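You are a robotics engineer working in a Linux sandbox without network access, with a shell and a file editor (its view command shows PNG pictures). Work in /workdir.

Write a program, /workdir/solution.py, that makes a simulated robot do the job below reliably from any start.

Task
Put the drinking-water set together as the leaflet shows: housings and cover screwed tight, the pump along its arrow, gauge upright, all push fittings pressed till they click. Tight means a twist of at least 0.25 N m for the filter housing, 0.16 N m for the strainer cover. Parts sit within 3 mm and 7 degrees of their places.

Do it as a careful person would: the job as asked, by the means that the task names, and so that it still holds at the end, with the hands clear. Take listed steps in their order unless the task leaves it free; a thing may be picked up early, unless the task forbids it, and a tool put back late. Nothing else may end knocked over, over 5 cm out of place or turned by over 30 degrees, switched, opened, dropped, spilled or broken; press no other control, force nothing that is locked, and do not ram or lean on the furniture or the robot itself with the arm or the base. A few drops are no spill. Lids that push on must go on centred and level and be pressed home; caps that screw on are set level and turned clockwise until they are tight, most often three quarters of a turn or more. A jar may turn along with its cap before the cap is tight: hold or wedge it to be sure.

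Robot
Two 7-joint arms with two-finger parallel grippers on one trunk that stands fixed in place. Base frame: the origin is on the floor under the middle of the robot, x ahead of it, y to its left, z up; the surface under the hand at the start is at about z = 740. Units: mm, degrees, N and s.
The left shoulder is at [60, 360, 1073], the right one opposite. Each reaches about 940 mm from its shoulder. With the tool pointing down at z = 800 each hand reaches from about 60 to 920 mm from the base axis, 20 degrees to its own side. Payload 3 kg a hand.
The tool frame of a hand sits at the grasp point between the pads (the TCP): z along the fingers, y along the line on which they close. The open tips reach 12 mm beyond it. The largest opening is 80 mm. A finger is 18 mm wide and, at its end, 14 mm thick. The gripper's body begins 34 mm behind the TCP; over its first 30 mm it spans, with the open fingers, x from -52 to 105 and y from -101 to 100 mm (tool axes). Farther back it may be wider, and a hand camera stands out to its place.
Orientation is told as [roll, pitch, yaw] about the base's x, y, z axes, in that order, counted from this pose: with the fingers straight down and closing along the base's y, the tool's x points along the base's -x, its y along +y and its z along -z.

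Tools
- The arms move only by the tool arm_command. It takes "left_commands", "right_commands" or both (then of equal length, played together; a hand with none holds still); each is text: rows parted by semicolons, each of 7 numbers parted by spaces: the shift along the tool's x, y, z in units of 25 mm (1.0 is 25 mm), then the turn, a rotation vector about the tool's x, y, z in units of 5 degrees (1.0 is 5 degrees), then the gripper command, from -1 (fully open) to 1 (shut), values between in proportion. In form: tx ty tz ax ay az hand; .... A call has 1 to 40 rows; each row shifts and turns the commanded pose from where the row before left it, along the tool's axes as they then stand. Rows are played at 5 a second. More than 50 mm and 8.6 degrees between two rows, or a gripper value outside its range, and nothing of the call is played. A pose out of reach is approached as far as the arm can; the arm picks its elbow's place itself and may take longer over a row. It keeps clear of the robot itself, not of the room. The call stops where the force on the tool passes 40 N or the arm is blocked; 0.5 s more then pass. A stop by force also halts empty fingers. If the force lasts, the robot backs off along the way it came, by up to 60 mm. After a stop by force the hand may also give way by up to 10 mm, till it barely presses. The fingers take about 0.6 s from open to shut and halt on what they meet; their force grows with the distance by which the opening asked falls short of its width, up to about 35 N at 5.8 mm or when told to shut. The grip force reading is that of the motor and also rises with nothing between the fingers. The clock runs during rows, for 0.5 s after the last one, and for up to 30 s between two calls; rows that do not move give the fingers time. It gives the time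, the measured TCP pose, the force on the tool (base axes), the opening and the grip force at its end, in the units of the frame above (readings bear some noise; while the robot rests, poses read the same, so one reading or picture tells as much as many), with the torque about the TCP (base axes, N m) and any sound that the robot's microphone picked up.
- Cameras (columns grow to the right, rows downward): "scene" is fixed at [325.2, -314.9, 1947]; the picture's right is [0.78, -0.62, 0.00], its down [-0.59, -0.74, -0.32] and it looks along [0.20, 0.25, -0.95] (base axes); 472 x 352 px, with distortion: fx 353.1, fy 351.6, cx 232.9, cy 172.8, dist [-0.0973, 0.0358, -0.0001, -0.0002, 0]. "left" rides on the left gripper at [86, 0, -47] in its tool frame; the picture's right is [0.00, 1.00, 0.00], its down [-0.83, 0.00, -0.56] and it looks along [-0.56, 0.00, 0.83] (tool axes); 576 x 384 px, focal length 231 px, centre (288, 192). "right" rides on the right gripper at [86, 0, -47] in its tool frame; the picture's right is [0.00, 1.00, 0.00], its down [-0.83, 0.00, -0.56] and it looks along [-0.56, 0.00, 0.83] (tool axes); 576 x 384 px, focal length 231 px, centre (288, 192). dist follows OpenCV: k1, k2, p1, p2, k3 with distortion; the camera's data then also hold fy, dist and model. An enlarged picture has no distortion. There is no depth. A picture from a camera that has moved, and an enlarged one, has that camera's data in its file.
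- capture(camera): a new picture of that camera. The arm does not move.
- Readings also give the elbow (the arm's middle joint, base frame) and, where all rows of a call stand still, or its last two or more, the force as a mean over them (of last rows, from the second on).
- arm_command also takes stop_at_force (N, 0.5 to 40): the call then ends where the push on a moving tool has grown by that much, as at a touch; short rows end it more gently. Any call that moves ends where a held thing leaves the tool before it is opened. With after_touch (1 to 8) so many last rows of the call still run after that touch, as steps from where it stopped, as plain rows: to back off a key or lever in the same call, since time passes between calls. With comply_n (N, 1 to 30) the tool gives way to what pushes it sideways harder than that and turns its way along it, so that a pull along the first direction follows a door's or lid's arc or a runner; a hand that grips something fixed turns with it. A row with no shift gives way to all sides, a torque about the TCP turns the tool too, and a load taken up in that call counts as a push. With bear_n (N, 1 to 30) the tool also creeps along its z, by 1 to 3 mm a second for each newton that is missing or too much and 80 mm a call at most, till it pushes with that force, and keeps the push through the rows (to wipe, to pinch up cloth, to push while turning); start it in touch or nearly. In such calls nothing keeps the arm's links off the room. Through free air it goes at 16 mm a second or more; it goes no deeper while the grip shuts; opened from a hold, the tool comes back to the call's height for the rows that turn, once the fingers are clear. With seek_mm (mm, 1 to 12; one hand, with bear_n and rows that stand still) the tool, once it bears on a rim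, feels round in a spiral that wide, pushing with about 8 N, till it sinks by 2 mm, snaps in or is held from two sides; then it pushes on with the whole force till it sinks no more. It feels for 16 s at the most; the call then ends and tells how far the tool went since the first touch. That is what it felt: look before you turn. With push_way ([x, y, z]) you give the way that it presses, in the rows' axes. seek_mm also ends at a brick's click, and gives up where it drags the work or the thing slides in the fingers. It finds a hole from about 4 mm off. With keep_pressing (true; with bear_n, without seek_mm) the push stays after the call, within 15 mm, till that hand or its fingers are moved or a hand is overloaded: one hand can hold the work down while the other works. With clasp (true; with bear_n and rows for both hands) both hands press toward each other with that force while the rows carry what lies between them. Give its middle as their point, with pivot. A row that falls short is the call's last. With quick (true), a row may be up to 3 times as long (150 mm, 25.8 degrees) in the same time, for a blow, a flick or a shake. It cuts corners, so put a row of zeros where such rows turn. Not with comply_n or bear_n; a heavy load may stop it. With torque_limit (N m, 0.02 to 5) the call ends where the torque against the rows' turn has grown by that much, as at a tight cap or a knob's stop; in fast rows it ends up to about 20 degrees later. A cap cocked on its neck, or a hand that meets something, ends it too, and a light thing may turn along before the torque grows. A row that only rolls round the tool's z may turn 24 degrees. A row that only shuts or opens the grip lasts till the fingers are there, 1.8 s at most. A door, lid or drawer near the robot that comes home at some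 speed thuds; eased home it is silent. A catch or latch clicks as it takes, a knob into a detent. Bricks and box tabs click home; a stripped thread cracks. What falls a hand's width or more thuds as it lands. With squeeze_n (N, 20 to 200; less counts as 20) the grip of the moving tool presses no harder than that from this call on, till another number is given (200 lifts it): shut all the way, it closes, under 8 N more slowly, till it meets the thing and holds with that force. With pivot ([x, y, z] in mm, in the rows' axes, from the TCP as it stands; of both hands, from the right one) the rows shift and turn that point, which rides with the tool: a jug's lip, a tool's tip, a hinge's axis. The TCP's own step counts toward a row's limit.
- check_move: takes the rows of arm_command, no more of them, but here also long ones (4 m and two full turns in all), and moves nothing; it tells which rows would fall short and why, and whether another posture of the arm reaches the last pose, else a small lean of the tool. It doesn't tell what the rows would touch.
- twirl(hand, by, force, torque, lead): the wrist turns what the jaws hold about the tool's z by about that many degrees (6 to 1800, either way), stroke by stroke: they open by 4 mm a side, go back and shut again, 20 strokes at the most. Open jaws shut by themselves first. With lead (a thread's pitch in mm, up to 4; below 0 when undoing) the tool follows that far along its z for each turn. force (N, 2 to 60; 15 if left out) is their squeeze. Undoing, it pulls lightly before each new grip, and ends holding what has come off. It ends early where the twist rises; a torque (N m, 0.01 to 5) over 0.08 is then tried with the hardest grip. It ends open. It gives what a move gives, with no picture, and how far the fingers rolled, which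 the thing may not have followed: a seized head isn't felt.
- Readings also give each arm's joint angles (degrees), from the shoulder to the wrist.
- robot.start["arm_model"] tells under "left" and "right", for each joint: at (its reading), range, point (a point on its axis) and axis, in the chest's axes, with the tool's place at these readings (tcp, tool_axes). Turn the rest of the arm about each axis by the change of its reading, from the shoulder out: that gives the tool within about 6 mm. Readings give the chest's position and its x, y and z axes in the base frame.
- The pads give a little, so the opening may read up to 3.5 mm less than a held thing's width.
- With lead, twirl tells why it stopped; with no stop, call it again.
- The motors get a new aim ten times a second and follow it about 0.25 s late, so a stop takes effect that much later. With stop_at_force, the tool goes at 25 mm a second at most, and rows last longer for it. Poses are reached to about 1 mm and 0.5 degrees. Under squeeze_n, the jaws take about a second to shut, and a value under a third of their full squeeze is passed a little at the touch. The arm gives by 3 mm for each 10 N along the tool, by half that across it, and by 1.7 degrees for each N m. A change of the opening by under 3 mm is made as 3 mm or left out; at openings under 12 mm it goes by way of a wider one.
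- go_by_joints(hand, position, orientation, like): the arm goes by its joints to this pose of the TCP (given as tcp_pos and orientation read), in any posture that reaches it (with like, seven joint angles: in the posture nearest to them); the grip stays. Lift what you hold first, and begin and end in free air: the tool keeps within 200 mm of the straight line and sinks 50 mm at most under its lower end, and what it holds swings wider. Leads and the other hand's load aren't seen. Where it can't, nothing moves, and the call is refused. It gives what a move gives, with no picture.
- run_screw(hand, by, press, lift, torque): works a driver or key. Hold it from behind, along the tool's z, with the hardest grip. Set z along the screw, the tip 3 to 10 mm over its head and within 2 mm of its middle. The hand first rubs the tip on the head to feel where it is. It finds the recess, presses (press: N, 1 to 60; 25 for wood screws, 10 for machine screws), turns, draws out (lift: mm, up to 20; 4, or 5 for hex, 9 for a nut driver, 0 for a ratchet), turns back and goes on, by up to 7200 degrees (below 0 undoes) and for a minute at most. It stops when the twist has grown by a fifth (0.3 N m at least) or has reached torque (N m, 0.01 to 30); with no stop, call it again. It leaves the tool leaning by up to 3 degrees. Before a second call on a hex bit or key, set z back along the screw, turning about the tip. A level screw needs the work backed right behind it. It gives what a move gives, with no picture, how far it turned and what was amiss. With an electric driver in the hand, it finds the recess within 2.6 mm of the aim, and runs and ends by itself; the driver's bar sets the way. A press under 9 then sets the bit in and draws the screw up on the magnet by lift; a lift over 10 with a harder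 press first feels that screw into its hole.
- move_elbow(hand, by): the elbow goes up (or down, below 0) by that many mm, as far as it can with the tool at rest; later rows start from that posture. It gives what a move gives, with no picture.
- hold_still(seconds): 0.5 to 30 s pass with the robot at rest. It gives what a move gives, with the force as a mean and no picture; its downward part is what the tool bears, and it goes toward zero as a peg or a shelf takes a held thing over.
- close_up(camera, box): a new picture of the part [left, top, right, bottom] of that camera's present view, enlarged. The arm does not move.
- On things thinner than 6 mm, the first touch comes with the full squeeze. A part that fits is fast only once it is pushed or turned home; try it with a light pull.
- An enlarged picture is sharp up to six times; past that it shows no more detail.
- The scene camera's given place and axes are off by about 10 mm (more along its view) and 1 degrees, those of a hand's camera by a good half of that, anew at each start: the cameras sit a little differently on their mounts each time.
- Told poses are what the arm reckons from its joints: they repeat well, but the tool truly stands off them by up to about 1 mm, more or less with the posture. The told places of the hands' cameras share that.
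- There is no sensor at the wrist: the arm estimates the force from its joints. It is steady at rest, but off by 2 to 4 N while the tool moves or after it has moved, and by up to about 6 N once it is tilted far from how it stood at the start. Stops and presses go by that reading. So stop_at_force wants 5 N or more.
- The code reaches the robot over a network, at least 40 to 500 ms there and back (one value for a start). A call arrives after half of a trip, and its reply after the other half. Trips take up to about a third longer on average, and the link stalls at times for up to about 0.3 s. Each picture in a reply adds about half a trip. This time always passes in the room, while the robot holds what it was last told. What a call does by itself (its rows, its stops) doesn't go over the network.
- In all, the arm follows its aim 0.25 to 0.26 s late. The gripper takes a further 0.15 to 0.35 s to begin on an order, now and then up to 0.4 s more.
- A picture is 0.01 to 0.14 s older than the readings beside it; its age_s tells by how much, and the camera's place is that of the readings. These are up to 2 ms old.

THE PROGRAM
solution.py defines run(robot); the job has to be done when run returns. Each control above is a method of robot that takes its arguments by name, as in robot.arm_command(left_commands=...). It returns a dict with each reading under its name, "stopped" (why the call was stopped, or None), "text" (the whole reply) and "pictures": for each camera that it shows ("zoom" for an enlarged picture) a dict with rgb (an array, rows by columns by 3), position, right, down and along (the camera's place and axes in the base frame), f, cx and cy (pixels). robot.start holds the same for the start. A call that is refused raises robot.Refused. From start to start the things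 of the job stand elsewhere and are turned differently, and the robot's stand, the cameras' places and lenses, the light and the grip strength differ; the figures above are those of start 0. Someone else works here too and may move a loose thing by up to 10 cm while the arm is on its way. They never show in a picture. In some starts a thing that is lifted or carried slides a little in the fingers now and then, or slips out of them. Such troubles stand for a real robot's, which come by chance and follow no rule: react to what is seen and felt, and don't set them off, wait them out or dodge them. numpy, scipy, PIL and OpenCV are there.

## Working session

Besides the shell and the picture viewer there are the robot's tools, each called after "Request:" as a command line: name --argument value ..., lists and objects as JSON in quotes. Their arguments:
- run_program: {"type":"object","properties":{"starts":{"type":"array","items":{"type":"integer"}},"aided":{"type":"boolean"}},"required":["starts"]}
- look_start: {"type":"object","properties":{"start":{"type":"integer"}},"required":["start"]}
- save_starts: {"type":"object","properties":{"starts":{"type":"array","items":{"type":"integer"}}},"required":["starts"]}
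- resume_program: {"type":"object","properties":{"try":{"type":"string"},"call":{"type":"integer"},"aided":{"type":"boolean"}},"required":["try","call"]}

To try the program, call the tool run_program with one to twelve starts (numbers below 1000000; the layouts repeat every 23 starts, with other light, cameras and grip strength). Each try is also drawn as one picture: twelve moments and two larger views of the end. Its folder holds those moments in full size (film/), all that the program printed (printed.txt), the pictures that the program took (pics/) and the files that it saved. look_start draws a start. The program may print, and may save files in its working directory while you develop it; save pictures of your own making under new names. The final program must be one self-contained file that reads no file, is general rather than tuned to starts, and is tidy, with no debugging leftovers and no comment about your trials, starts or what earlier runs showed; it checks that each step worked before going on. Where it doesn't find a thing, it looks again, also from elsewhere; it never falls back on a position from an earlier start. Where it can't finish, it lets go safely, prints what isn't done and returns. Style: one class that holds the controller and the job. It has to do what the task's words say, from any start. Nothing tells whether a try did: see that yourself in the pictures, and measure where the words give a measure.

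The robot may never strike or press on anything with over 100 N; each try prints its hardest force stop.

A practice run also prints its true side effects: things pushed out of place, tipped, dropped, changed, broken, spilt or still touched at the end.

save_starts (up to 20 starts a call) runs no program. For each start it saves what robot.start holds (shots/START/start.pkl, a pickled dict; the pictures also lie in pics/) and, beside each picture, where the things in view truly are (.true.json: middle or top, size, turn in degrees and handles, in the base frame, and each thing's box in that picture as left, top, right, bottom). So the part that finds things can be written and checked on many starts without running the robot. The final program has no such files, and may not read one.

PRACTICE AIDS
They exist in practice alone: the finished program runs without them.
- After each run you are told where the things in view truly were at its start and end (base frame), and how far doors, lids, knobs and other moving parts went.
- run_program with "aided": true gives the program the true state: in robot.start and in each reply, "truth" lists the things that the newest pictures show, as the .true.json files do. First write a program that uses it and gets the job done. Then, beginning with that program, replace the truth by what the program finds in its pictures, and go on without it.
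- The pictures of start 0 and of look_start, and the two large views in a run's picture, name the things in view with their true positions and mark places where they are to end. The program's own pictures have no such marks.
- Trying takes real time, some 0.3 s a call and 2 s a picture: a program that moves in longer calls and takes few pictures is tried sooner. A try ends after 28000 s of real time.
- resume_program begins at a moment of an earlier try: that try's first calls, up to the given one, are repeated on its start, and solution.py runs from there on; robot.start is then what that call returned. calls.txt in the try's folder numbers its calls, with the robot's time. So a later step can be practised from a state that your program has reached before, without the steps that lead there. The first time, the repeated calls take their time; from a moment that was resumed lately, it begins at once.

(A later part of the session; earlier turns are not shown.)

```bash
cd /workdir && cat src/00_head.py src/10_geom.py src/20_models.py
```

```text
"""Puts the drinking-water set together as its leaflet shows.

Parts are found and measured by fitting their shapes to the hand cameras' pictures. A small planner
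picks grasps, and regrasps on the table, that the arms reach without touching anything else.
Units are mm, degrees and N; poses are 4 x 4 matrices in the base frame.
"""
from types import SimpleNamespace as Record

import cv2
import numpy as np
from scipy.optimize import least_squares
from scipy.spatial.transform import Rotation

# ---------------------------------------------------------------- poses

X, Y, Z = np.eye(3)
DOWN = np.diag([-1.0, 1.0, -1.0])
inverse = np.linalg.inv


def turn(vector):
    """Rotation matrix (or matrices) of a rotation vector in degrees."""
    return Rotation.from_rotvec(np.radians(vector)).as_matrix()


def turn_of(matrix):
    return np.degrees(Rotation.from_matrix(matrix).as_rotvec())


def pose(place=(0, 0, 0), axes=np.eye(3)):
    place, axes = np.asarray(place, float), np.asarray(axes, float)
    result = np.zeros(np.broadcast_shapes(place.shape[:-1], axes.shape[:-2]) + (4, 4))
    result[..., :3, :3], result[..., :3, 3], result[..., 3, 3] = axes, place, 1
    return result


def carry(frame, points):
    """Points of a frame (or of each of many frames) in the frame's parent."""
    points = np.asarray(points, float)
    place = frame[..., :3, 3] if points.ndim == 1 else frame[..., None, :3, 3]
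    return points @ np.swapaxes(frame[..., :3, :3], -1, -2) + place


def shifted(frame, by):
    return pose(frame[..., :3, 3] + by, frame[..., :3, :3])


def nudge(step):
    """The small motion [shift, turn]."""
    return pose(step[:3], turn(step[3:6]))


def norm(vectors):
    return np.linalg.norm(vectors, axis=-1)


def unit(vectors):
    return vectors / np.maximum(norm(vectors), 1e-9)[..., None]


def angle_between(a, b):
    return np.degrees(np.arccos(np.clip(np.sum(unit(a) * unit(b), -1), -1, 1)))


def is_near(a, b, distance, angle):
    """Whether two poses differ by no more than a distance and an angle."""
    return norm(a[:3, 3] - b[:3, 3]) <= distance and norm(turn_of(a[:3, :3].T @ b[:3, :3])) <= angle


def heading(vector):
    return np.degrees(np.arctan2(vector[..., 1], vector[..., 0]))


def wrap(angle):
    return (angle + 180) % 360 - 180


# ---------------------------------------------------------------- shapes

def rod(colour, radius, start, end, at=(0, 0), axis=2, taper=None, rims=(0, 1)):
    """A cylinder along a main axis; with taper, the radius at its end, a cone."""
    radii = radius, radius if taper is None else taper
    centre = np.insert(np.array(at, float), axis, (start + end) / 2)
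    half = np.insert(np.full(2, float(max(radii))), axis, (end - start) / 2)
    ends = [circle(radii[i], np.insert(np.array(at, float), axis, (start, end)[i]), axis) for i in (0, 1)]
    return Record(colour=colour, centre=centre, half=half, axis=axis, radii=radii,
                  rims=[ends[i] for i in rims], corners=np.vstack(ends))


def block(colour, xs, ys, zs):
    low, high = np.array([xs, ys, zs], float).T
    corners = np.where(np.indices((2, 2, 2)).reshape(3, -1).T, high, low)
    return Record(colour=colour, centre=(low + high) / 2, half=(high - low) / 2, axis=None, corners=corners)


def circle(radius, centre, axis=2, count=24):
    angles = np.linspace(0, 2 * np.pi, count, endpoint=False)
    return np.insert(radius * np.c_[np.cos(angles), np.sin(angles)], axis, 0, axis=1) + centre


def spot(colour, radius, centre, facing=1):
    """A round mark or hole on a level face."""
    return Record(colour=colour, corners=circle(radius, centre), facing=facing, round=True)


def patch(colour, corners, height):
    """A flat mark on an upper face."""
    corners = np.array([(x, y, height) for x, y in corners], float)
    return Record(colour=colour, corners=corners, facing=1, round=False)


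def along_line(a, b, spacing):
    count = max(2, int(round(norm(b - a) / spacing)))
    return a + (np.arange(count)[:, None] + 0.5) / count * (b - a), np.tile(unit(b - a), (count, 1))


def along_circle(corners, spacing):
    centre = corners.mean(0)
    u, v = corners[0] - centre, corners[len(corners) // 4] - centre
    angles = np.linspace(0, 2 * np.pi, max(10, int(round(2 * np.pi * norm(u) / spacing))), endpoint=False)[:, None]
    return centre + np.cos(angles) * u + np.sin(angles) * v, unit(np.cos(angles) * v - np.sin(angles) * u)


def shape(solids, marks=(), spacing=2.0, clear=False):
    """A rigid thing of solids and flat marks, with points and tangents along its fixed edges."""
    edges = []
    for solid in solids:
        if solid.axis is None:
            edges += [along_line(solid.corners[i], solid.corners[i | bit], spacing)
                      for i in range(8) for bit in (1, 2, 4) if not i & bit]
        else:
            edges += [along_circle(rim, spacing) for rim in solid.rims]
    for mark in marks:
        mark.bearer = np.argmin([distance_to([solid], mark.corners).max() for solid in solids])
        if mark.round:
            edges.append(along_circle(mark.corners, spacing))
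        else:
            edges += [along_line(a, b, spacing) for a, b in zip(mark.corners, np.roll(mark.corners, 1, 0))]
    hull = np.vstack([solid.corners for solid in solids])
    low, high = hull.min(0), hull.max(0)
    return Record(solids=solids, marks=marks, spacing=spacing, clear=clear, hull=hull,
                  middle=(low + high) / 2, reach=norm(hull - (low + high) / 2).max(),
                  points=np.vstack([e[0] for e in edges]), tangents=np.vstack([e[1] for e in edges]))


def crossing(solid, starts, rays, shrink=0.0):
    """How far along each ray it enters a solid and how far it leaves it; it misses where the first is greater."""
    starts, rays, half = starts - solid.centre, rays + 1e-7, np.maximum(solid.half - shrink, 0.05)
    a, b = (-half - starts) / rays, (half - starts) / rays
    enter, leave = np.minimum(a, b).max(-1), np.maximum(a, b).min(-1)
    if solid.axis is not None:
        s, d = np.delete(starts, solid.axis, -1), np.delete(rays, solid.axis, -1)
        square = (d * d).sum(-1)
        nearest = -(s * d).sum(-1) / square
        room = (min(solid.radii) - shrink) ** 2 - ((s + nearest[..., None] * d) ** 2).sum(-1)
        span = np.sign(room) * np.sqrt(np.abs(room) / square)
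        enter, leave = np.maximum(enter, nearest - span), np.minimum(leave, nearest + span)
    return enter, leave


def hidden(solids, points, eye):
    """Which points have one of the solids between themselves and the eye."""
    result = np.zeros(len(points), bool)
    for solid in solids:
        enter, leave = crossing(solid, points, eye - points, 0.3)
        result |= np.maximum(enter, 0) < np.minimum(leave, 1)
    return result


def outline(model, eye):
    """Points and tangents of a shape's edges and of its round solids' flanks as seen from the eye."""
    points, tangents = [model.points], [model.tangents]
    for solid in model.solids:
        if solid.axis is None or solid.half[solid.axis] < 0.9:
            continue
        axis = np.eye(3)[solid.axis]
        toward = (eye - solid.centre) * (1 - axis)
        cosine = np.mean(solid.radii) / max(norm(toward), 1e-6)
        if cosine < 0.9:
            for side in (-1, 1):
                out = cosine * unit(toward) + side * np.sqrt(1 - cosine ** 2) * np.cross(axis, unit(toward))
                line = along_line(solid.centre - axis * solid.half + solid.radii[0] * out,
                                  solid.centre + axis * solid.half + solid.radii[1] * out, model.spacing)
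                points.append(line[0])
                tangents.append(line[1])
    return np.vstack(points), np.vstack(tangents)


def distance_to(solids, points):
    """Signed distance of points from the nearest of the solids."""
    result = np.full(points.shape[:-1], np.inf)
    for solid in solids:
        offset = np.abs(points - solid.centre)
        if solid.axis is None:
            excess = offset - solid.half
        else:
            u, v = (i for i in range(3) if i != solid.axis)
            excess = np.stack([np.hypot(offset[..., u], offset[..., v]) - max(solid.radii),
                               offset[..., solid.axis] - solid.half[solid.axis]], -1)
        result = np.minimum(result, norm(np.maximum(excess, 0)) + np.minimum(excess.max(-1), 0))
    return result


# ---------------------------------------------------------------- the set

TABLE = 740.0
PLATE_TOP = TABLE + 23
BACK, FRONT = 42.0, -45.0
HEADS = [(BACK, 88.0), (BACK, 0.0), (BACK, -88.0)]
STRAINER, GAUGE_SOCKET, INLET, OUTLET = (FRONT, 137.0), (FRONT, -140.0), (BACK, 152.0), (BACK, -152.0)
RISERS = [(FRONT, 83.0), (FRONT, -83.0)]


def arrow(x, half, neck, barb, shaft, height):
    """A red arrow that points along -y."""
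    side = [(x + barb, -neck), (x + shaft, -neck), (x + shaft, half)]
    return patch("red", [(x, -half)] + side + [(2 * x - u, v) for u, v in side[::-1]], height)


def plate_shape():
    """The base plate: origin in the middle of its top, x away from the robot."""
    solids = [block("white", (-84.5, 84.5), (-179.3, 179.3), (-23, 0))]
    marks = []
    for at in HEADS:
        solids += [rod("white", 21, 0, 21, at), rod("white", 5, 21, 36, at, rims=()),
                   rod("white", 5, 36, 39, at, taper=3, rims=(1,))]
    solids += [rod("white", 13.9, 0, 12.6, STRAINER), rod("white", 8, 12.6, 24, STRAINER, rims=()),
               rod("white", 8, 24, 27, STRAINER, taper=6.2, rims=(1,))]
    for at, height in ((INLET, 20), (OUTLET, 20), (GAUGE_SOCKET, 20), (RISERS[0], 50), (RISERS[1], 50)):
        solids.append(rod("grey", 8.8, 0, height, at))
        marks.append(spot("black", 4.8, (*at, height)))
    for side in (-1, 1):
        solids += [block("grey", sorted((FRONT + side * 23, FRONT + side * 26)), (-47, 47), (0, 8)),
                   block("grey", (FRONT - 23, FRONT + 23), sorted((side * 44, side * 47)), (0, 8))]
    return shape(solids, marks, 3.0)


def tube_shape(colour, radius, bore, height, side=None, hole="black"):
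    solids = [rod(side or colour, radius, 0, height)]
    marks = [spot(colour, radius, (0, 0, height)), spot(colour, radius, (0, 0, 0), -1)] if side else []
    return shape(solids, marks + [spot(hole, bore, (0, 0, height)), spot(hole, bore, (0, 0, 0), -1)])


def cup_shape(radius, bore, height):
    return shape([rod("clear", radius, 0, height - 2.3), rod("clear", radius, height - 2.3, height, taper=radius - 3.6, rims=(1,)),
                  rod("clear", bore, 0, height - 4.9)], clear=True)


def stem(at=(0, 0)):
    return [rod("white", 3.3, 0, 2.2, at, taper=4.6), rod("white", 4.6, 2.2, 14, at, rims=(1,))]


def pump_shape():
    solids = [block("black", (-22, 22), (-43, 43), (0, 4)), block("black", (-17.5, 17.5), (10, 42), (4, 30)),
              rod("grey", 13, -40, 10, (0, 19.5), axis=1), block("black", (-11, 11), (-40, 40), (29, 36))]
    solids += [rod("grey", 9, 36, 50, (0, y)) for y in (-28, 28)]
    marks = [spot("black", 4.9, (0, y, 50)) for y in (-28, 28)]
    marks += [patch("white", [(-9.3, -17.3), (9.3, -17.3), (9.3, 17.3), (-9.3, 17.3)], 36), arrow(0, 15.4, 1.8, 8.1, 2.5, 36)]
    return shape(solids, marks)


def link_shape():
    solids = [rod("blue", 5, -13.4, 13.4, (0, 30), axis=1, rims=())]
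    for side in (-1, 1):
        at = (0, side * 27.5)
        solids += stem(at) + [rod("white", 8, 14, 36.7, at), rod("white", 8, 36.7, 39, at, taper=5.5, rims=(1,)),
                              rod("white", 7.5, *sorted((side * 13.4, side * 27.5)), (0, 30), axis=1, rims=(int(side < 0),))]
    return shape(solids, spacing=1.5)


def tail_shape(colour):
    barbs = [rod(colour, 5.5, z, z + 5, taper=4.4) for z in (32, 37, 42)]
    return shape(stem() + [rod(colour, 9, 14, 28), rod(colour, 4.4, 28, 32, rims=(0,))] + barbs, spacing=1.0)


def gauge_shape():
    solids = stem() + [rod("grey", 7, 14, 22.5), rod("black", 19, 22.5, 37.5), rod("black", 19, 37.5, 39, taper=17.1, rims=())]
    label = patch("blue", [(-15.2, -4.8), (-10.2, -4.8), (-10.2, 4.8), (-15.2, 4.8)], 39)
    needle = patch("black", [(0.4, 0.4), (-0.4, -0.4), (-11.2, 10.6), (-10.6, 11.2)], 39)
    return shape(solids, [spot("white", 17.1, (0, 0, 39)), spot("black", 2, (0, 0, 39)), label, needle], 1.2)


PLATE = plate_shape()
UPRIGHT, LYING, OVERTURNED = np.eye(3), turn(90 * Y), turn(180 * Y)


def grasps(width, opening, ways, offset=0.0, turns=(0,), roll=0, cost=0.0, ease=10):
    """Tool poses in a part's frame. ways: leans from the part's axis, each with the TCP's height on that axis.

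    From leans of 35 degrees on, the TCP stands off the axis, so that the fingertips clear the table when the part lies.
    """
    return [Record(frame=pose(axes=turn(spin * Z)) @ pose((-offset * (lean > 35), 0, height), turn(-lean * Y) @ DOWN @ turn((flip + roll) * Z)),
                   width=width, opening=opening, release=min(width + ease, opening), cost=cost)
            for lean, height in ways for spin in turns for flip in (0, 180)]


def kind(name, model, rests, spins=1, level=TABLE, solids=None, holds=(), lays=1, squeeze=200, presses=()):
    """A sort of thing.

    rests: the ways it can lie, the usual one first; lays: how many of them it may be put down in;
    spins: how often it repeats about its z; level: what it is expected on; holds: its grasps;
    presses: the points by which it is pressed home; plain: the share of its edges that has to show for it to count as seen.
    """
    return Record(name=name, shape=model, rests=rests, spins=spins, level=level, solids=solids or model.solids,
                  holds=holds, lays=lays, squeeze=squeeze, presses=presses, plain=0.22 if model.clear else 0.3)


ROUND = 24
BASE = kind("base plate", PLATE, [UPRIGHT], solids=PLATE.solids + [block("white", (-14, 14), (-205, 205), (-23, -15))])
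LEAFLET = kind("leaflet", shape([block("paper", (0, 1), (-211, 211), (0, 302))], spacing=6), [turn(30 * Y)],
               solids=[block("paper", (-2, 14), (-216, 216), (-2, 306))])
BOARD = kind("board", shape([block("wood", (-48.5, 48.5), (-101.5, 101.5), (0, 17))], spacing=4), [UPRIGHT], 2)
RACK = kind("rack", shape([block("wood", (-123, 123), ys, (0, 8)) for ys in ((-15, -9), (9, 15))], spacing=4), [UPRIGHT], 2)
RING = kind("seal ring", tube_shape("red", 29, 22.8, 5, hole="grey"), [UPRIGHT], ROUND, TABLE + 8,
            holds=grasps(42, 70, [(0, 6.2), (15, 8), (30, 9), (44, 9)], ease=24) + grasps(42, 70, [(0, 13.6), (15, 15.5)], cost=6, ease=24))
CARTRIDGES = [kind(colour + " cartridge", tube_shape(colour, 17, 5.56, 70, side), [UPRIGHT, LYING], ROUND, squeeze=20,
                   holds=grasps(34, 54, [(0, 55), (15, 55), (30, 55), (45, 54), (58, 52), (90, 35)])
                   + grasps(34, 43, [(0, 60), (20, 62), (45, 60), (90, 35), (125, 16)], 4, cost=2))
              for colour, side in (("white", "pale"), ("black", None), ("orange", None))]
HOUSING = kind("filter housing", cup_shape(27.5, 23, 105), [LYING, UPRIGHT, OVERTURNED], ROUND, lays=2,
               holds=grasps(55, 78, [(0, 88), (20, 88), (42, 86), (55, 84), (90, 52)])
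               + grasps(55, 66, [(42, 86), (65, 80), (90, 52), (90, 25), (90, 80), (115, 25), (138, 19)], 6, cost=2))
MESH = kind("strainer mesh", tube_shape("black", 11.4, 8.8, 34), [UPRIGHT, LYING], ROUND, squeeze=20,
            holds=grasps(23, 44, [(0, 27), (15, 28), (30, 29), (45, 26), (90, 17)], 5.5)
            + grasps(23, 31, [(0, 36), (20, 37), (45, 31), (90, 17), (130, 10)], 5.5, cost=2))
COVER = kind("strainer cover", cup_shape(20, 15, 56), [LYING, UPRIGHT, OVERTURNED], ROUND, lays=2,
             holds=grasps(40, 62, [(0, 46), (20, 44), (42, 42), (55, 40), (90, 28)])
             + grasps(40, 50, [(42, 42), (65, 36), (90, 28), (115, 20), (138, 14)], 6, cost=2) + grasps(56, 70, [(90, 28)], 13, roll=90, cost=3))
PUMP = kind("pump", pump_shape(), [UPRIGHT, turn(99 * Y), turn(-99 * Y)], presses=[(0, 0, 36)],
            holds=grasps(74, 80, [(0, 46)]) + grasps(74, 80, [(15, 48), (30, 49), (48, 49)], turns=(0, 180), cost=0.5)
            + grasps(22, 48, [(0, 42), (15, 43), (30, 44)], turns=(90, -90), cost=2))
LINK = kind("link pipe", link_shape(), [LYING, UPRIGHT, OVERTURNED], 2, presses=[(0, 0, 35), (0, 27.5, 39), (0, -27.5, 39)],
            holds=grasps(71, 80, [(0, 30), (40, 28), (48, 28), (56, 28), (72, 27), (108, 24), (130, 23)], 9) + grasps(71, 80, [(90, 26)], 6)
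            + grasps(12, 28, [(90, 30)], 6, roll=90, cost=2) + grasps(12, 28, [(90, 30)], 10, turns=(-35, -18, 18, 35), roll=90, cost=3))
TAILS = [kind(colour + " hose tail", tail_shape(colour), [LYING, UPRIGHT, OVERTURNED], ROUND, presses=[(0, 0, 47)],
              holds=grasps(18, 40, [(0, 30), (40, 25), (48, 25), (56, 25), (72, 23), (108, 20), (130, 19)], 8) + grasps(18, 40, [(90, 21)], 5)
              + grasps(18, 26, [(45, 25), (90, 21), (130, 19)], 8, cost=2) + grasps(47, 60, [(90, 23.5)], 9, roll=90, cost=3))
         for colour in ("blue", "green")]
GAUGE = kind("gauge", gauge_shape(), [UPRIGHT, OVERTURNED, LYING, turn(55 * Y)], presses=[(0, 0, 39)],
             holds=grasps(38, 58, [(0, 33)], turns=range(0, 180, 15)) + grasps(38, 58, [(18, 34), (34, 35), (50, 35)], turns=range(0, 360, 20), cost=0.3)
             + grasps(38, 58, [(90, 30), (140, 28)], cost=2))


def fitting(sort, at, seat, entry, finish=None, torque=0.0, release=None):
    """A step of the leaflet. Heights of the part's foot over the plate: at home, at first contact and where it is let go."""
    return Record(sort=sort, at=at, seat=seat, entry=entry, finish=finish, torque=torque, release=seat if release is None else release)


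STEPS = ([fitting(RING, at, 0, 39, release=16) for at in HEADS]
         + [fitting(sort, at, 21, 39) for sort, at in zip(CARTRIDGES, HEADS)]
         + [fitting(HOUSING, at, 6, 91, "screw", 0.5, release=15) for at in HEADS]
         + [fitting(MESH, STRAINER, 15, 27), fitting(COVER, STRAINER, 1, 49, "screw", 0.35, release=10), fitting(PUMP, (FRONT, 0), 1, 8, "press", release=2)]
         + [fitting(LINK, (FRONT, y), 37, 52, "press", release=41) for y in (55.5, -55.5)]
         + [fitting(sort, at, 6, 20, "press", release=10) for sort, at in zip(TAILS + [GAUGE], (INLET, OUTLET, GAUGE_SOCKET))])
STEPS = [Record(**vars(step), number=number) for number, step in enumerate(STEPS)]
THREAD_PITCH = 3.0


def last_step(sort):
    return [step for step in STEPS if step.sort is sort][-1]


def finger_solids(opening, margin=0.0):
    """The two fingers in the tool's frame."""
    return [block("hand", (-width - margin, width + margin), sorted((side * (opening / 2 + inner - margin), side * (opening / 2 + outer + margin))),
                  (back - margin, front + margin))
            for side in (-1, 1) for width, inner, outer, back, front in ((9, 0, 14, -8, 12), (10, 2, 21, -22, -8), (11, 7, 27, -36, -22))]
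```

```bash
cd /workdir && cat src/50_arm.py src/60_room.py
```

```text
# ---------------------------------------------------------------- the arms

SIDES = {"left": -1, "right": 1}
SHOULDERS = {"left": np.array([60.0, 360.0, 1073.0]), "right": np.array([60.0, -360.0, 1073.0])}
UPPER_ARM, FOREARM = np.array([82.5, 0, 316]), np.array([-82.5, 0, 384])
WRIST_OFFSET, HAND_LENGTH = 88.0, 207.0
LIMITS = np.array([[-164, -99, -164, 40, -164, -33, -209], [164, 99, 164, 174, 164, 179, 119]], float)
EASY_JOINTS, EASY_RANGE = np.array([0, 15, 0, 105, 0, 65, -45]), np.array([110, 90, 60, 100, 100, 90, 190])


def about(axis, angles):
    """Rotation matrices about y (axis 1) or z (axis 2)."""
    radians = np.radians(angles)
    result = np.zeros(np.shape(angles) + (3, 3))
    a, b = (axis + 1) % 3, (axis + 2) % 3
    result[..., axis, axis] = 1
    result[..., a, a] = result[..., b, b] = np.cos(radians)
    result[..., b, a], result[..., a, b] = np.sin(radians), -np.sin(radians)
    return result


def arm_at(hand, joints):
    """The elbow, the wrist and the tool's pose at given joint readings."""
    q = np.moveaxis(joints * np.where(np.arange(7) % 2, 1, SIDES[hand]), -1, 0)
    upper = about(2, q[0]) @ about(1, q[1]) @ about(2, q[2])
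    lower = upper @ about(1, q[3])
    last = lower @ about(2, q[4]) @ about(1, q[5])
    elbow = SHOULDERS[hand] + upper @ UPPER_ARM
    wrist = elbow + lower @ FOREARM
    return Record(elbow=elbow, wrist=wrist, tool=pose(wrist + last @ (-WRIST_OFFSET, 0, HAND_LENGTH), last @ about(2, q[6])))


def posture(hand, tools, like=None):
    """For each tool pose the easiest joint readings, or those nearest to others, and their strain (inf: out of reach)."""
    tools = np.reshape(tools, (-1, 1, 4, 4))
    seventh = np.arange(LIMITS[0, 6] + 8, LIMITS[1, 6] - 5, 5.0)
    last = tools[..., :3, :3] @ about(2, -SIDES[hand] * seventh)
    back = SHOULDERS[hand] - tools[..., :3, 3] + last @ (-WRIST_OFFSET, 0, HAND_LENGTH)
    x, y, z = np.moveaxis((back[..., None] * last).sum(-2), -1, 0)
    cosine = (norm(back) ** 2 - norm(UPPER_ARM) ** 2 - norm(FOREARM) ** 2) / (2 * norm(UPPER_ARM) * norm(FOREARM))
    fourth = np.degrees(np.arccos(np.clip(cosine, -1, 1))) + angle_between(UPPER_ARM, FOREARM)
    u, _, w = np.moveaxis(-FOREARM - about(1, -fourth) @ UPPER_ARM, -1, 0)
    swing = np.degrees(np.arcsin(np.clip(-y / u, -1, 1)))
    options = []
    for fifth in (swing, wrap(180 - swing)):
        sixth = wrap(np.degrees(np.arctan2(u * np.cos(np.radians(fifth)), w) - np.arctan2(x, z)) - 70) + 70
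        upper = last @ about(1, -sixth) @ about(2, -fifth) @ about(1, -fourth)
        first, third = heading(upper[..., 2]), heading(upper[..., 2, :] * (-1, 1, 1))
        flip = np.abs(first) + np.abs(third) > 180
        second = np.degrees(np.arccos(np.clip(upper[..., 2, 2], -1, 1))) * (1 - 2 * flip)
        joints = np.stack([SIDES[hand] * wrap(first + 180 * flip), second, SIDES[hand] * wrap(third + 180 * flip), fourth,
                           SIDES[hand] * fifth, sixth, seventh + 0 * x], -1)
        room = np.minimum(joints - LIMITS[0], LIMITS[1] - joints)
        elbow_rise = upper[..., 2, :] @ UPPER_ARM + 0.45 * back[..., 2]
        strain = (((joints - EASY_JOINTS) / EASY_RANGE) ** 2 + 3 * ramp(room, 25, 0) ** 2).sum(-1) + 3 * ramp(elbow_rise, 150, 0) ** 2
        possible = (np.abs(y) < np.abs(u)) & (room.min(-1) > 2) & (elbow_rise > 0)
        options.append((joints, np.where(possible, strain, np.inf)))
    joints, strain = (np.concatenate(part, 1) for part in zip(*options))
    choice = strain if like is None else 0.2 * strain + (((joints - np.reshape(like, (-1, 1, 7))) / 40) ** 2).sum(-1)
    best = np.arange(len(tools)), choice.argmin(1)
    return Record(joints=joints[best], strain=strain[best])


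def rows_through(poses, stride, swing=8.0):
    """The shifts and turns of command rows that lead straight from each pose to the next."""
    rows = []
    for start, end in zip(poses, poses[1:]):
        shift, twist = end[:3, 3] - start[:3, 3], turn_of(start[:3, :3].T @ end[:3, :3])
        count = int(max(1, np.ceil(norm(shift) / stride), np.ceil(norm(twist) / swing)))
        for i in range(count):
            axes = start[:3, :3] @ turn(twist * i / count)
            rows.append([*(axes.T @ shift / count / 25), *(twist / count / 5)])
    return rows


def rows_text(rows):
    return "; ".join(" ".join(f"{value:.4f}" for value in row) for row in rows)


def straight_pieces(places):
    """The ends of the fewest like pieces of a way, none of which bulges or sags much."""
    for count in (1, 2, 3, 4, 6):
        ends = np.linspace(0, len(places) - 1, count + 1).astype(int)
        pieces = [places[a:b + 1] for a, b in zip(ends, ends[1:])]
        if all(norm(piece - np.linspace(piece[0], piece[-1], len(piece))).max() < 160 and piece[:, 2].min() > piece[[0, -1], 2].min() - 35
               for piece in pieces):
            break
    return ends[1:]


CAMERA_TILT, FOCAL, PICTURE = 34.2, 231.0, np.array([576, 384])
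CAMERA = pose((86, 0, -47), turn(-CAMERA_TILT * Y) @ turn(90 * Z))


def looking(point, bearing, slant, distance, above=10.0):
    """The tool pose whose camera sees a point from a bearing and a slant, so many degrees above its middle."""
    axes = turn(bearing * Z) @ turn((CAMERA_TILT - above - slant) * Y) @ DOWN
    eye = np.asarray(point, float) + turn(bearing * Z) @ turn(-slant * Y) @ (distance * Z)
    return pose(eye - axes @ CAMERA[:3, 3], axes)


# ---------------------------------------------------------------- room for the hand

MAP_CORNER, MAP_CELL, MAP_SIZE = np.array([100.0, -900.0]), 2.0, (600, 900)
MARGINS, MARGIN_COSTS = (2, 4, 8, 16), (np.inf, 2.0, 1.0, 0.3)
LEG_COST, LIFT = 5.0, 110.0


def height_maps(things, floor=TABLE, filled=None):
    """The heights of the things' tops, for each margin once, raised and widened by it.

    Posts and sockets that go into or round the thing filled are left out.
    """
    heights = np.zeros(MAP_SIZE, np.float32)
    for thing in things:
        back = inverse(thing.frame)
        for solid in thing.sort.solids:
            corners = carry(thing.frame, solid.corners)
            top = np.append(corners.mean(0)[:2], corners[:, 2].max())
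            if filled and distance_to(filled.sort.solids, carry(inverse(filled.frame), top)) < 0:
                continue
            low, high = np.clip((np.array([corners.min(0), corners.max(0)])[:, :2] - MAP_CORNER) // MAP_CELL + [[0], [2]], 0, MAP_SIZE).astype(int)
            window = heights[low[0]:high[0], low[1]:high[1]]
            cells = MAP_CORNER + MAP_CELL * (low + np.moveaxis(np.indices(window.shape), 0, -1))
            enter, leave = crossing(solid, carry(back, np.insert(cells, 2, top[2], axis=2)), -back[:3, 2])
            window[:] = np.maximum(window, (top[2] - enter) * (enter < leave))
    discs = [cv2.getStructuringElement(cv2.MORPH_ELLIPSE, (int(2 * margin / MAP_CELL) + 1,) * 2) for margin in MARGINS]
    return [np.maximum(cv2.dilate(heights, disc) + margin / 2, floor) for disc, margin in zip(discs, MARGINS)]


def headroom(maps, points):
    """For each map and each set of points, how far the set stays over the map."""
    cells = np.clip(np.rint((points[..., :2] - MAP_CORNER) / MAP_CELL), 0, np.array(MAP_SIZE) - 1).astype(np.int32)
    index = cells[..., 0] * MAP_SIZE[1] + cells[..., 1]
    return np.array([(points[..., 2] - heights.ravel()[index]).min(-1) for heights in maps])


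def band(profile, low, high, spacing):
    """Points on the skin of a profile in x and z that is drawn out along y."""
    corners = np.array(profile, float)
    rim = np.vstack([np.linspace(a, b, int(np.ceil(norm(b - a) / spacing)), endpoint=False) for a, b in zip(corners, np.roll(corners, 1, 0))])
    return np.vstack([np.insert(rim, 1, y, axis=1) for y in np.linspace(low, high, int(np.ceil((high - low) / spacing)) + 1)])


FINGER = np.vstack([band([(x, z) for x, _, z in solid.corners[[0, 1, 5, 4]]], *solid.corners[[0, 2], 1], 7) for solid in finger_solids(0)[3:]])
PALM = np.vstack([band([(-20, -36), (20, -36), (20, -55), (-20, -55)], -102, 102, 11),
                  band([(-21, -75), (21, -75), (22, -145), (-22, -145)], -102, 102, 24),
                  band([(-52, -45), (-20, -45), (-20, -85), (-52, -85)], -17, 17, 12),
                  band([(100, -52), (112, -71), (93, -85), (20, -102), (20, -90), (76, -66)], -17, 17, 12),
                  *(circle(45, (0, 0, z), count=12) for z in (-112, -160, -210, -260))])
BOWL = np.vstack([circle(np.cos(dip), (0, 0, -np.sin(dip)), count=count) for dip, count in ((0, 12), (0.7, 10), (1.3, 4))])


def hand_points(tools, *openings):
    """Points on the hand at tool poses, with the fingers at each of the openings."""
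    fingers = [carry(tools, FINGER * (1, side, 1)) + side * np.reshape(opening, (-1, 1, 1)) / 2 * tools[:, None, :3, 1]
               for opening in openings for side in (-1, 1)]
    return np.concatenate([carry(tools, PALM)] + fingers, 1)


def wrist_points(arm):
    """Points on the lower side of the wrist and the forearm."""
    forearm = arm.elbow - arm.wrist
    return np.concatenate([(arm.wrist + share * forearm)[:, None] + radius * BOWL for share, radius in ((0, 85), (0.3, 75), (0.6, 75))], 1)


def backed_off(tools, distance=35.0):
    """Tool poses drawn back as steeply as the fingers can slide off what is between them."""
    return shifted(tools, distance * unit(Z - tools[..., 2:3, 1] * tools[..., :3, 1]))


def tool_costs(maps, tools, widths, openings):
    """For each hand and tool pose how awkward it is to come down there; inf where it can't be done."""
    widths, openings = (np.broadcast_to(values, len(tools)) for values in (widths, openings))
    tilts = angle_between(tools[:, :3, 2], -Z)
    distances = np.array([norm(tools[:, :3, 3] - HAND_LENGTH * tools[:, :3, 2] - shoulder) for shoulder in SHOULDERS.values()])
    costs = np.where(distances < 805, (tilts / 75) ** 2 + 6 * ramp(tilts, 50, 80) + np.maximum(-tools[:, 2, 0], 0), np.inf)
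    for part in batches(np.isfinite(costs).any(0)):
        touching = headroom(maps, hand_points(tools[part], widths[part], openings[part])) < 1
        costs[:, part] += np.where(touching.T, MARGIN_COSTS, 0).max(1)
    for part in batches(np.isfinite(costs).any(0) & (np.abs(tools[:, 2, 1]) > 0.1)):
        costs[:, part] += np.where(headroom(maps[:1], hand_points(backed_off(tools[part]), openings[part]))[0] < 1, np.inf, 0)
    for cost, hand in zip(costs, SIDES):
        for lift in (0, LIFT):
            for part in batches(np.isfinite(cost)):
                stance = posture(hand, shifted(tools[part], lift * Z))
                clear = headroom(maps[-1:], wrist_points(arm_at(hand, stance.joints)))[0] > 0
                cost[part] += np.where(clear, 0.25 * stance.strain, np.inf)
    return costs


def batches(chosen, size=1000):
    numbers = np.flatnonzero(chosen)
    return [numbers[first:first + size] for first in range(0, len(numbers), size)]


def plan_route(maps, hand, joints, tool, opening, load):
    """Joint readings along the lowest way by the joints to over a tool pose; None if no way is clear.

    The way begins over the tool's present place. load: the points of a held thing in the tool's frame.
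    """
    start = arm_at(hand, joints).tool
    levels = np.arange(min(start[2, 3], tool[2, 3]), 1150, 20.0)
    ends = [posture(hand, shifted(end, np.maximum(levels - end[2, 3], 0)[:, None] * Z), like)
            for end, like in ((start, joints), (tool, posture(hand, tool).joints))]
    for level, first, last, strain in zip(levels, ends[0].joints, ends[1].joints, ends[0].strain + ends[1].strain):
        path = np.linspace(joints if level <= start[2, 3] else first, last, 37)
        arm = arm_at(hand, path)
        points = np.concatenate([hand_points(arm.tool, opening), wrist_points(arm), carry(arm.tool, load)], 1)
        if np.isfinite(strain) and headroom(maps[-1:], points).min() > 12:
            return path
    return None


# ---------------------------------------------------------------- planning

def hold_costs(maps, sort, holds, frames, letting_go=False):
    """For a thing at each of the poses and each mode (a hand and a hold): the cost and the tool's pose."""
    spins = pose(axes=about(2, np.arange(sort.spins) * 360 / sort.spins))
    tools = frames[:, None, None] @ spins @ np.array([hold.frame for hold in holds])[:, None]
    slopes = np.abs(tools[..., 2, 1])
    usable = (slopes < (0.55 if len(frames) == 1 else 0.2)) & (tools[..., 2, 2] < -0.2)
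    widths, openings, extras = np.array([(hold.release - 9, hold.release, hold.cost) if letting_go else (hold.width, hold.opening, hold.cost)
                                         for hold in holds]).T[:, np.nonzero(usable)[1]]
    costs = np.full((len(SIDES),) + usable.shape, np.inf)
    costs[:, usable] = tool_costs(maps, tools[usable], widths, openings) + extras / 2 + 6 * slopes[usable]
    tools = np.take_along_axis(tools[None], costs.argmin(-1)[..., None, None, None], 3)[:, :, :, 0]
    return Record(costs=np.hstack(costs.min(-1)), tools=np.concatenate(tools, 1))


def body_points(thing):
    """Points a little inside a resting thing's skin."""
    model = thing.sort.shape
    points = carry(thing.frame, np.vstack([outline(model, 1e4 * axis)[0] for axis in (X, Y)]))
    return points - 4 * unit((points - carry(thing.frame, model.middle)) * (1, 1, 0)) + 3 * Z


def pick_costs(others, thing):
    """For each mode the cost and the tool's pose for taking a thing; a lying round one may be turned by the closing jaws."""
    sort, maps = thing.sort, height_maps(others)
    best = hold_costs(maps, sort, sort.holds, thing.frame[None])
    costs, tools = best.costs[0], best.tools[0]
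    if costs.min() > 3.5 and sort.spins == ROUND and abs(thing.frame[2, 2]) < 0.3:
        own, openings = height_maps([thing], floor=0)[:1], [hold.opening for hold in sort.holds] * len(SIDES)
        for skew in (-20, -11, 11, 20):
            for height in np.linspace(0.2, 0.8, 3) * 2 * sort.shape.middle[2]:
                about_grasp = pose(carry(thing.frame, height * Z))
                turned = Record(sort=sort, frame=about_grasp @ pose(axes=turn(skew * Z)) @ inverse(about_grasp) @ thing.frame)
                if headroom(maps[:1], body_points(turned))[0] > 0:
                    other = hold_costs(maps, sort, sort.holds, turned.frame[None])
                    total = other.costs[0] + 2 + abs(skew) / 10
                    better = (total < costs) & (headroom(own, hand_points(other.tools[0], openings))[0] > 0)
                    costs[better], tools[better] = total[better], other.tools[0, better]
    return Record(costs=costs, tools=tools)


def pick_cost(others, thing):
    return pick_costs(others, thing).costs.min()


def lay_poses(maps, sort, count=12):
    """Poses in which a thing may be put down on the roomiest spots of the table."""
    room = cv2.distanceTransform(np.uint8(maps[0] <= TABLE), cv2.DIST_L2, 5)[::5, ::5] * MAP_CELL
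    grid = MAP_CORNER + 5 * MAP_CELL * np.moveaxis(np.indices(room.shape), 0, -1)
    near = (grid[..., 0] > 380) & (np.min([norm(grid - shoulder[:2]) for shoulder in SHOULDERS.values()], 0) < 700) & (np.abs(grid[..., 1]) < 480)
    appeal = np.where(near & (room > min(sort.shape.reach, 45) + 22), np.minimum(room, 100) - 0.2 * norm(grid - (520, 0)), -np.inf)
    frames = []
    while count and np.isfinite(appeal.max()):
        cell = np.unravel_index(appeal.argmax(), appeal.shape)
        for rest in sort.rests[:sort.lays]:
            repeats = sort.spins if abs(rest[2, 2]) > 0.99 else 1
            frames += [resting(sort.shape, turn(yaw * Z) @ rest, grid[cell], TABLE) for yaw in np.arange(0, 360 / repeats, 30)]
        appeal[norm(grid - grid[cell]) < 80] = -np.inf
        count -= 1
    return np.array(frames).reshape(-1, 4, 4)


def plan_leg(others, sort, holds, starting, goal, lay=False):
    """The next carry on the cheapest way to the goal; None if there is no way.

    starting: what it costs to begin in each mode. With lay, this carry has to end on the table.
    """
    final = hold_costs(height_maps(others, filled=Record(sort=sort, frame=goal)), sort, holds, goal[None], letting_go=True)
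    onward, direct = np.full(len(starting), np.inf), final.costs[0] + (np.inf if lay else 0)
    if (starting + direct).min() > starting.min() + LEG_COST:
        maps = height_maps(others)
        spots = lay_poses(maps, sort)
        laid = hold_costs(maps, sort, holds, spots)
        for _ in range(3 * bool(len(spots))):
            remaining = (laid.costs + np.minimum(final.costs[0], onward)).min(1) + LEG_COST * (3 if sort is GAUGE else 1)
            onward = (laid.costs + remaining[:, None]).min(0)
    total = starting + np.minimum(direct, onward)
    mode = total.argmin()
    if not np.isfinite(total[mode]):
        return None
    hold, last = holds[mode % len(holds)], direct[mode] <= onward[mode]
    tool = final.tools[0, mode] if last else laid.tools[(laid.costs[:, mode] + remaining).argmin(), mode]
    return Record(cost=total[mode], mode=mode, hand=list(SIDES)[mode // len(holds)], hold=hold, last=last, target=tool @ inverse(hold.frame))


def pushers(middle, way, top):
    """Tool poses and openings for pushing a thing one way, each at many places along that way."""
    bearings = [heading(middle - shoulder) for shoulder in SHOULDERS.values()]
    bearings = [0, *bearings, *(bearing + wrap(4 * (heading(way) - bearing)) / 4 for bearing in bearings)]
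    axes = np.array([turn(bearing * Z) @ turn(-tilt * Y) @ DOWN @ turn(yaw * Z)
                     for bearing in np.unique(np.round(bearings)) for tilt in (0, 12, 22, 30, 38) for yaw in range(0, 360, 90)])
    for opening in (0.0, 80.0):
        lowest = hand_points(pose(axes=axes), opening)[..., 2].min(1)
        for height in (2.5, 0.3 * (top - TABLE), 0.55 * (top - TABLE)):
            places = middle * (1, 1, 0) + (TABLE + height - lowest)[:, None, None] * Z + np.arange(-96, 50, 3.0)[:, None] * way
            yield from ((tools, opening) for tools in pose(places, axes[:, None]))


def plan_push(others, thing):
    """A straight push with the fingers that leaves a thing where it can be taken; None if there is none."""
    sort, middle, hull = thing.sort, carry(thing.frame, thing.sort.shape.middle), carry(thing.frame, thing.sort.shape.hull)
    maps, own, best = height_maps(others), height_maps([thing], floor=0)[:1], None
    body, distances = body_points(thing), np.arange(10, 220, 10.0)
    for axis in thing.frame[:3, :3].T[np.abs(thing.frame[2, :3]) < 0.5]:
        rolls = sort.spins == ROUND and abs(axis @ thing.frame[:3, 2]) + abs(thing.frame[2, 2]) < 0.5
        for way in unit(np.outer((1, -1), axis * (1, 1, 0))):
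            free = np.minimum.accumulate(headroom(maps[:1], body + distances[:, None, None] * way)[0]) > 0
            gains = np.array([pick_cost(others, Record(sort=sort, frame=shifted(thing.frame, distance * way))) + distance / 30 + 3 * rolls
                              if clear and distance % 20 == 0 else np.inf for distance, clear in zip(distances, free)])
            if not np.isfinite(gains.min()):
                continue
            for tools, opening in pushers(middle, way, hull[:, 2].max()):
                gaps = headroom(own, hand_points(tools, opening))[0]
                starts = np.flatnonzero((np.minimum(gaps[:-7], gaps[1:-6]) > 0) & (gaps[2:-5] <= 0) & (gaps[7:] < -8))
                for start in tools[starts]:
                    path = shifted(start, np.append(0, distances + 7)[:, None] * way)
                    if headroom(maps[:1], hand_points(path[:1], opening)).min() < 1:
                        continue
                    totals = np.maximum.accumulate(tool_costs(maps, path, opening, opening), 1)[:, 1:] + gains
                    totals += opening / 40 + 10 * np.abs(start[:3, :2].T @ way).min()
                    side, index = np.unravel_index(totals.argmin(), totals.shape)
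                    if totals.min() < (best.cost if best else np.inf):
                        best = Record(cost=totals.min(), hand=list(SIDES)[side], opening=opening, tool=start, end=path[index + 1],
                                      target=shifted(thing.frame, distances[index] * way))
    return best
```

```bash
cd /workdir && sed -n 1,290p src/70_job.py
```

```text
# ---------------------------------------------------------------- the controller and the job

SEARCH_ORDER = [BOARD, RING, RING, RING, RACK, PUMP, *CARTRIDGES[1:], LINK, LINK, *TAILS, GAUGE, CARTRIDGES[0], MESH,
                HOUSING, HOUSING, HOUSING, COVER]
PARKS = {hand: pose((380, -520 * side, 1080), DOWN) for hand, side in SIDES.items()}


class Assembler:
    """Works with one hand at a time while the other one is parked."""

    def __init__(self, robot):
        self.robot, self.now = robot, robot.start
        self.hand, self.held, self.clicks = None, None, 0
        self.openings = dict.fromkeys(SIDES, 80.0)
        self.mounts, self.plates = dict.fromkeys(SIDES, np.eye(4)), {}
        self.things, self.floor, self.bench = [], TABLE + 115, None

    # ------------------------------------------------------------ moving

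    def call(self, control, **arguments):
        self.now = getattr(self.robot, control)(**arguments)
        self.clicks += "snap" in str(self.now.get("heard"))
        return self.now["stopped"]

    def read(self, name):
        return np.array(self.now[f"{self.hand}_{name}"])

    def tool(self):
        return pose(self.read("tcp_pos"), Rotation.from_euler("xyz", self.read("orientation"), degrees=True).as_matrix() @ DOWN)

    def play(self, rows, **options):
        """Plays rows of shifts and turns with the grip as it is; tells why they were stopped, if they were."""
        rows = [[*row, 1 - self.openings[self.hand] / 40] for row in rows]
        for first in range(0, len(rows), 40):
            if self.call("arm_command", **{self.hand + "_commands": rows_text(rows[first:first + 40])}, **options):
                break
        return self.now["stopped"]

    def line(self, tool, stride=30.0, **options):
        return self.play(rows_through([self.tool(), tool], stride), **options)

    def settle(self, tool):
        for _ in range(3):
            if is_near(tool, self.tool(), 0.5, 0.35) or self.line(tool):
                break

    def jaws(self, opening, **options):
        if opening != self.openings[self.hand]:
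            self.openings[self.hand] = opening
            self.play(np.zeros((2, 6)), **options)

    def use(self, hand):
        if self.hand not in (None, hand):
            self.go(PARKS[self.hand])
        self.hand = hand

    def others(self, thing=None):
        return [other for other in self.things if other is not thing and not other.lost]

    def go(self, tool, detour=True):
        """Takes the tool up, over everything and down to a pose."""
        load = carry(inverse(self.held.grip), self.held.thing.sort.shape.hull) if self.held else np.zeros((0, 3))
        maps = height_maps(self.others(self.held and self.held.thing), self.floor)
        path = plan_route(maps, self.hand, self.read("joint angles"), tool, self.openings[self.hand], load)
        if path is None or not self.follow(path):
            if not detour:
                raise RuntimeError("there is no way for the arm")
            self.go(pose((480, -250 * SIDES[self.hand], 1080), DOWN), False)
            return self.go(tool, False)
        if not is_near(tool, self.tool(), 2, 1) and self.line(tool):
            raise RuntimeError("the hand met something")

    def follow(self, path):
        """Goes up to the start of a way and along it, in pieces that are nearly straight; tells whether it got there."""
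        tools = arm_at(self.hand, path).tool
        rise = tools[0, 2, 3] - self.tool()[2, 3]
        if rise > 4 and self.line(shifted(self.tool(), rise * Z)):
            raise RuntimeError("the hand met something")
        for end in straight_pieces(tools[:, :3, 3]):
            angles = Rotation.from_matrix(tools[end, :3, :3] @ DOWN).as_euler("xyz", degrees=True)
            try:
                if self.call("go_by_joints", hand=self.hand, position=tools[end, :3, 3].tolist(), orientation=angles.tolist(), like=path[end].tolist()):
                    raise RuntimeError("the arm met something")
            except self.robot.Refused:
                return False
        return True

    def go_to_best(self, tools, opening, others, extras=0.0, above=0.0):
        """Goes, with the hand that it suits best, over the easiest of the tool poses; gives its number."""
        costs = tool_costs(height_maps(others, self.floor), tools, opening, opening) + extras + self.change_costs()[:, None]
        if not np.isfinite(costs.min()):
            raise RuntimeError("there is no room for the hand")
        side, number = np.unravel_index(costs.argmin(), costs.shape)
        self.use(list(SIDES)[side])
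        self.jaws(opening)
        self.go(shifted(tools[number], above * Z))
        return number

    def change_costs(self):
        return np.array([0.0 if hand == self.hand else 0.8 for hand in SIDES])

    # ------------------------------------------------------------ looking

    def view_of(self, picture):
        view = make_view(picture, self.mounts[self.hand])
        view.blockers = [(finger_solids(self.read("grip_width"), 1.5), self.tool())]
        return view

    def look(self):
        return self.view_of(self.robot.capture(camera=self.hand)["pictures"][self.hand])

    def zoom(self, point, reach, thing=None):
        """An enlarged view round a point, in which all other things count as hiding what lies behind them."""
        camera = self.tool() @ CAMERA @ self.mounts[self.hand]
        half = np.clip(FOCAL * reach / norm(point - camera[:3, 3]), 32, PICTURE[1] / 2) * PICTURE / PICTURE[1]
        centre = np.clip(pixels(Record(camera=camera, f=FOCAL, centre=PICTURE / 2), point), half, PICTURE - half)
        box = [int(value) for value in np.r_[centre - half, centre + half]]
        view = self.view_of(self.robot.close_up(camera=self.hand, box=box)["pictures"]["zoom"])
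        view.blockers += [(other.sort.solids, other.frame) for other in self.others(thing) if norm(other.frame[:3, 3] - point) < 300]
        return view

    def measure(self, thing, spread=(4, 4, 0.7, 0.3, 0.3, 5)):
        """Takes a close look at a resting thing and corrects its pose; tells whether it was there."""
        sort = thing.sort
        view = self.zoom(carry(thing.frame, sort.shape.middle), 1.25 * sort.shape.reach + 10, thing)
        fit = max((fit_part([view], sort, frame, spread) for frame in twins(sort, thing.frame)), key=lambda fit: fit.score)
        if sort is GAUGE:
            fit = fit_part([view], sort, face_label(view, fit.frame), spread)
        if fit.score > sort.plain:
            thing.frame = fit.frame
        return fit.score > sort.plain

    def sight_seat(self, view, step, held=None):
        """Corrects where this hand takes the plate to be, from a view of a step's place."""
        blockers = [blocker for blocker in view.blockers if blocker[0] is not BASE.solids] + ([(held.sort.solids, held.frame)] if held else [])
        plate = self.plates[self.hand]
        fit = fit_pose([Record(**{**vars(view), "blockers": blockers})], PLATE, plate, (1.2, 1.2, 0.6, 0.05, 0.05, 0.1),
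                       pivot=carry(plate, (*step.at, 20)), spans=(4, 2, 1.5), contrast=7.0, guesses=100)
        return fit.frame if fit.score > 0.3 else plate

    def overview(self, hand, middle):
        """Views of one side of the table, and of the plate from round about."""
        side, views = SIDES[hand], []
        self.use(hand)
        self.jaws(80.0)
        for point, bearing, slant, distance in (((500, middle[1] - 20 * side, TABLE), 10, 8, 390), ((500, middle[1] - 380 * side, TABLE), 0, 5, 420),
                                                ((800, middle[1] - 380 * side, TABLE), 0, 32, 470), ((820, middle[1] - 80 * side, TABLE), 12, 30, 440),
                                                (middle, -20, 48, 260), (middle, 70, 40, 270), (middle, 130, 20, 290)):
            tool = looking(point, bearing * side, slant, distance)
            if np.isfinite(tool_costs(height_maps(self.others(), self.floor), tool[None], 80, 80)[list(SIDES).index(hand), 0]):
                self.go(tool)
                views.append(self.look())
        return views

    def look_round(self, point, count=2):
        """Views of a point from different sides."""
        ways = np.array([(bearing, slant, distance) for bearing in range(0, 360, 30) for slant in (10, 25, 40) for distance in (260, 360)], float)
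        tools, extras, views = np.array([looking(point, *way) for way in ways]), ways[:, 1] / 30 + ways[:, 2] / 100, []
        for _ in range(count):
            number = self.go_to_best(tools, 80.0, self.others(), extras)
            extras = extras + 3 * ramp(np.abs(wrap(ways[:, 0] - ways[number, 0])), 90, 0)
            views.append(self.look())
        return views

    def prepare(self, views, thing=None):
        """Sorts the pixels of views by colour, leaving out the known things."""
        for view in views:
            view.blockers[1:] = [(other.sort.solids, other.frame) for other in self.others(thing) if other.sort.name in (BASE.name, LEAFLET.name, BOARD.name)]
            paint(view, self.bench)
        for other in self.others(thing):
            if other.sort is not RACK or thing is None or thing.sort is not RING:
                set_aside(views, other.sort.solids, other.frame)
        return views

    def survey(self):
        """Finds the plate, gauges both cameras on it and finds everything else."""
        for hand in SIDES:
            self.use(hand)
        for point in ((560, -60, TABLE), (640, -200, TABLE), (640, 100, TABLE)):
            self.go(looking(point, 10, 10, 400))
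            view = self.look()
            found = fit_pose([view], PLATE, find_plate(view), (10, 10, 6, 0.7, 0.7, 1.2), spans=(20, 10, 5, 3), guesses=1500)
            if found.score > 0.42:
                break
        else:
            raise RuntimeError("the base plate wasn't found")
        plate, views = pose(np.append(found.frame[:2, 3], PLATE_TOP), turn(heading(found.frame[:3, 0]) * Z)), []
        for hand in ("right", "left"):
            own = self.overview(hand, plate[:3, 3])
            gauged = calibrate(own, plate)
            if gauged is None:
                raise RuntimeError("the base plate can't be measured")
            self.mounts[hand], self.plates[hand] = gauged.mount, gauged.plate
            for view in own:
                view.camera = view.told @ gauged.mount
            views += own[:4]
        self.bench = plate[:2, 3] + np.array([(-410, -690), (420, 690)])
        self.note(BASE, self.plates["right"])
        self.note(LEAFLET, find_leaflet(self.prepare(views), plate).frame)
        self.prepare(views)
        for sort in SEARCH_ORDER:
            hit = match(views, sort, sort.rests[:1 + sort.shape.clear], sort.level, self.bench)
            if hit and not hit.sure:
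                views += self.prepare(self.look_round(hit.frame[:3, 3]))
            if not (hit and hit.sure):
                hit = match(views, sort, sort.rests, sort.level, self.bench)
            self.note(sort, hit.frame if hit and hit.sure else None)
            if hit and hit.sure:
                set_aside(views, sort.solids, hit.frame)
        self.floor = TABLE

    def note(self, sort, frame):
        self.things.append(Record(sort=sort, frame=frame, lost=frame is None, loose=bool(sort.holds), doubts=np.zeros(2 * len(sort.holds))))

    def seek(self, thing):
        """Looks for a thing that isn't where it was expected: first near by, then all over the table."""
        print(f"looking for the {thing.sort.name}")
        thing.lost, self.floor, views = True, TABLE + 115, []
        try:
            for attempt in range(thing.frame is None, 3):
                if attempt:
                    hand = sorted(SIDES, key=lambda hand: thing.frame is None or norm(thing.frame[:3, 3] - SHOULDERS[hand]))[attempt - 1]
                    views += self.prepare(self.overview(hand, self.plates[hand][:3, 3]), thing)
                else:
                    views += self.prepare(self.look_round(np.append(thing.frame[:2, 3], TABLE)), thing)
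                hits = [match(views, thing.sort, thing.sort.rests, level, self.bench) for level in {thing.sort.level, TABLE}]
                hit = max((hit for hit in hits if hit and hit.sure), key=lambda hit: hit.score, default=None)
                if hit:
                    thing.frame, thing.lost = hit.frame, False
                    return
        finally:
            self.floor = TABLE

    # ------------------------------------------------------------ deciding

    def goal_of(self, step, height=None, plate=None):
        return (self.plates["right"] if plate is None else plate) @ pose((*step.at, step.release if height is None else height))

    def built_before(self, step):
        """The parts that will stand on the plate by the time of a step."""
        return [Record(sort=earlier.sort, frame=self.goal_of(earlier, earlier.seat)) for earlier in STEPS[:step.number]]

    def leg_for(self, thing, step, others, lay=False):
        sort = thing.sort
        start = pick_costs(others, thing)
        starting = start.costs + thing.doubts + np.repeat(self.change_costs(), len(sort.holds))
        leg = plan_leg(others + self.built_before(step) * lay, sort, sort.holds, starting, self.goal_of(step), lay)
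        return leg and Record(**vars(leg), thing=thing, step=step, tool=start.tools[leg.mode], act=self.bring)

    def move_for(self, thing, step, others, lay=False):
        """A carry for a thing, or else a push after which it can be taken."""
        leg = self.leg_for(thing, step, others, lay)
        if leg or np.isfinite(pick_cost(others, thing)):
            return leg
        push = plan_push(others, thing)
        return push and Record(**vars(push), thing=thing, last=False, act=self.shove)

    def next_move(self, things, step, lay=False):
        """The best next move for any of the like things, or one that takes a neighbour out of their way."""
        legs = [self.leg_for(thing, step, self.others(thing), lay) for thing in things]
        if any(legs):
            return min(filter(None, legs), key=lambda leg: leg.cost)
        for thing in things:
            others, places = self.others(thing), np.array([thing.frame[:3, 3], self.goal_of(step)[:3, 3]])
            near = sorted((other for other in others if other.loose), key=lambda other: norm(other.frame[:3, 3] - places).min())[:4]
            for plan in (self.leg_for, self.move_for):
                for gone in [[]] + [[other] for other in near] + [near]:
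                    move = plan(thing, step, [other for other in others if not any(other is one for one in gone)], lay)
                    if move and not gone:
                        return move
                    for other in gone if move else ():
                        aside = self.leg_for(other, last_step(other.sort), self.others(other), lay=True)
                        if aside:
                            return aside
        return None

    # ------------------------------------------------------------ handling

    def approach(self, move, opening):
        """Comes over a thing and checks on it; gives the tool's pose for the move, or None if it has to be planned anew."""
        thing, expected = move.thing, move.thing.frame
        self.use(move.hand)
        self.jaws(opening)
        self.go(shifted(backed_off(move.tool), 35 * Z))
        if not self.measure(thing):
            self.seek(thing)
        elif is_near(expected, thing.frame, 5, 7):
            return thing.frame @ inverse(expected) @ move.tool
        return None
```

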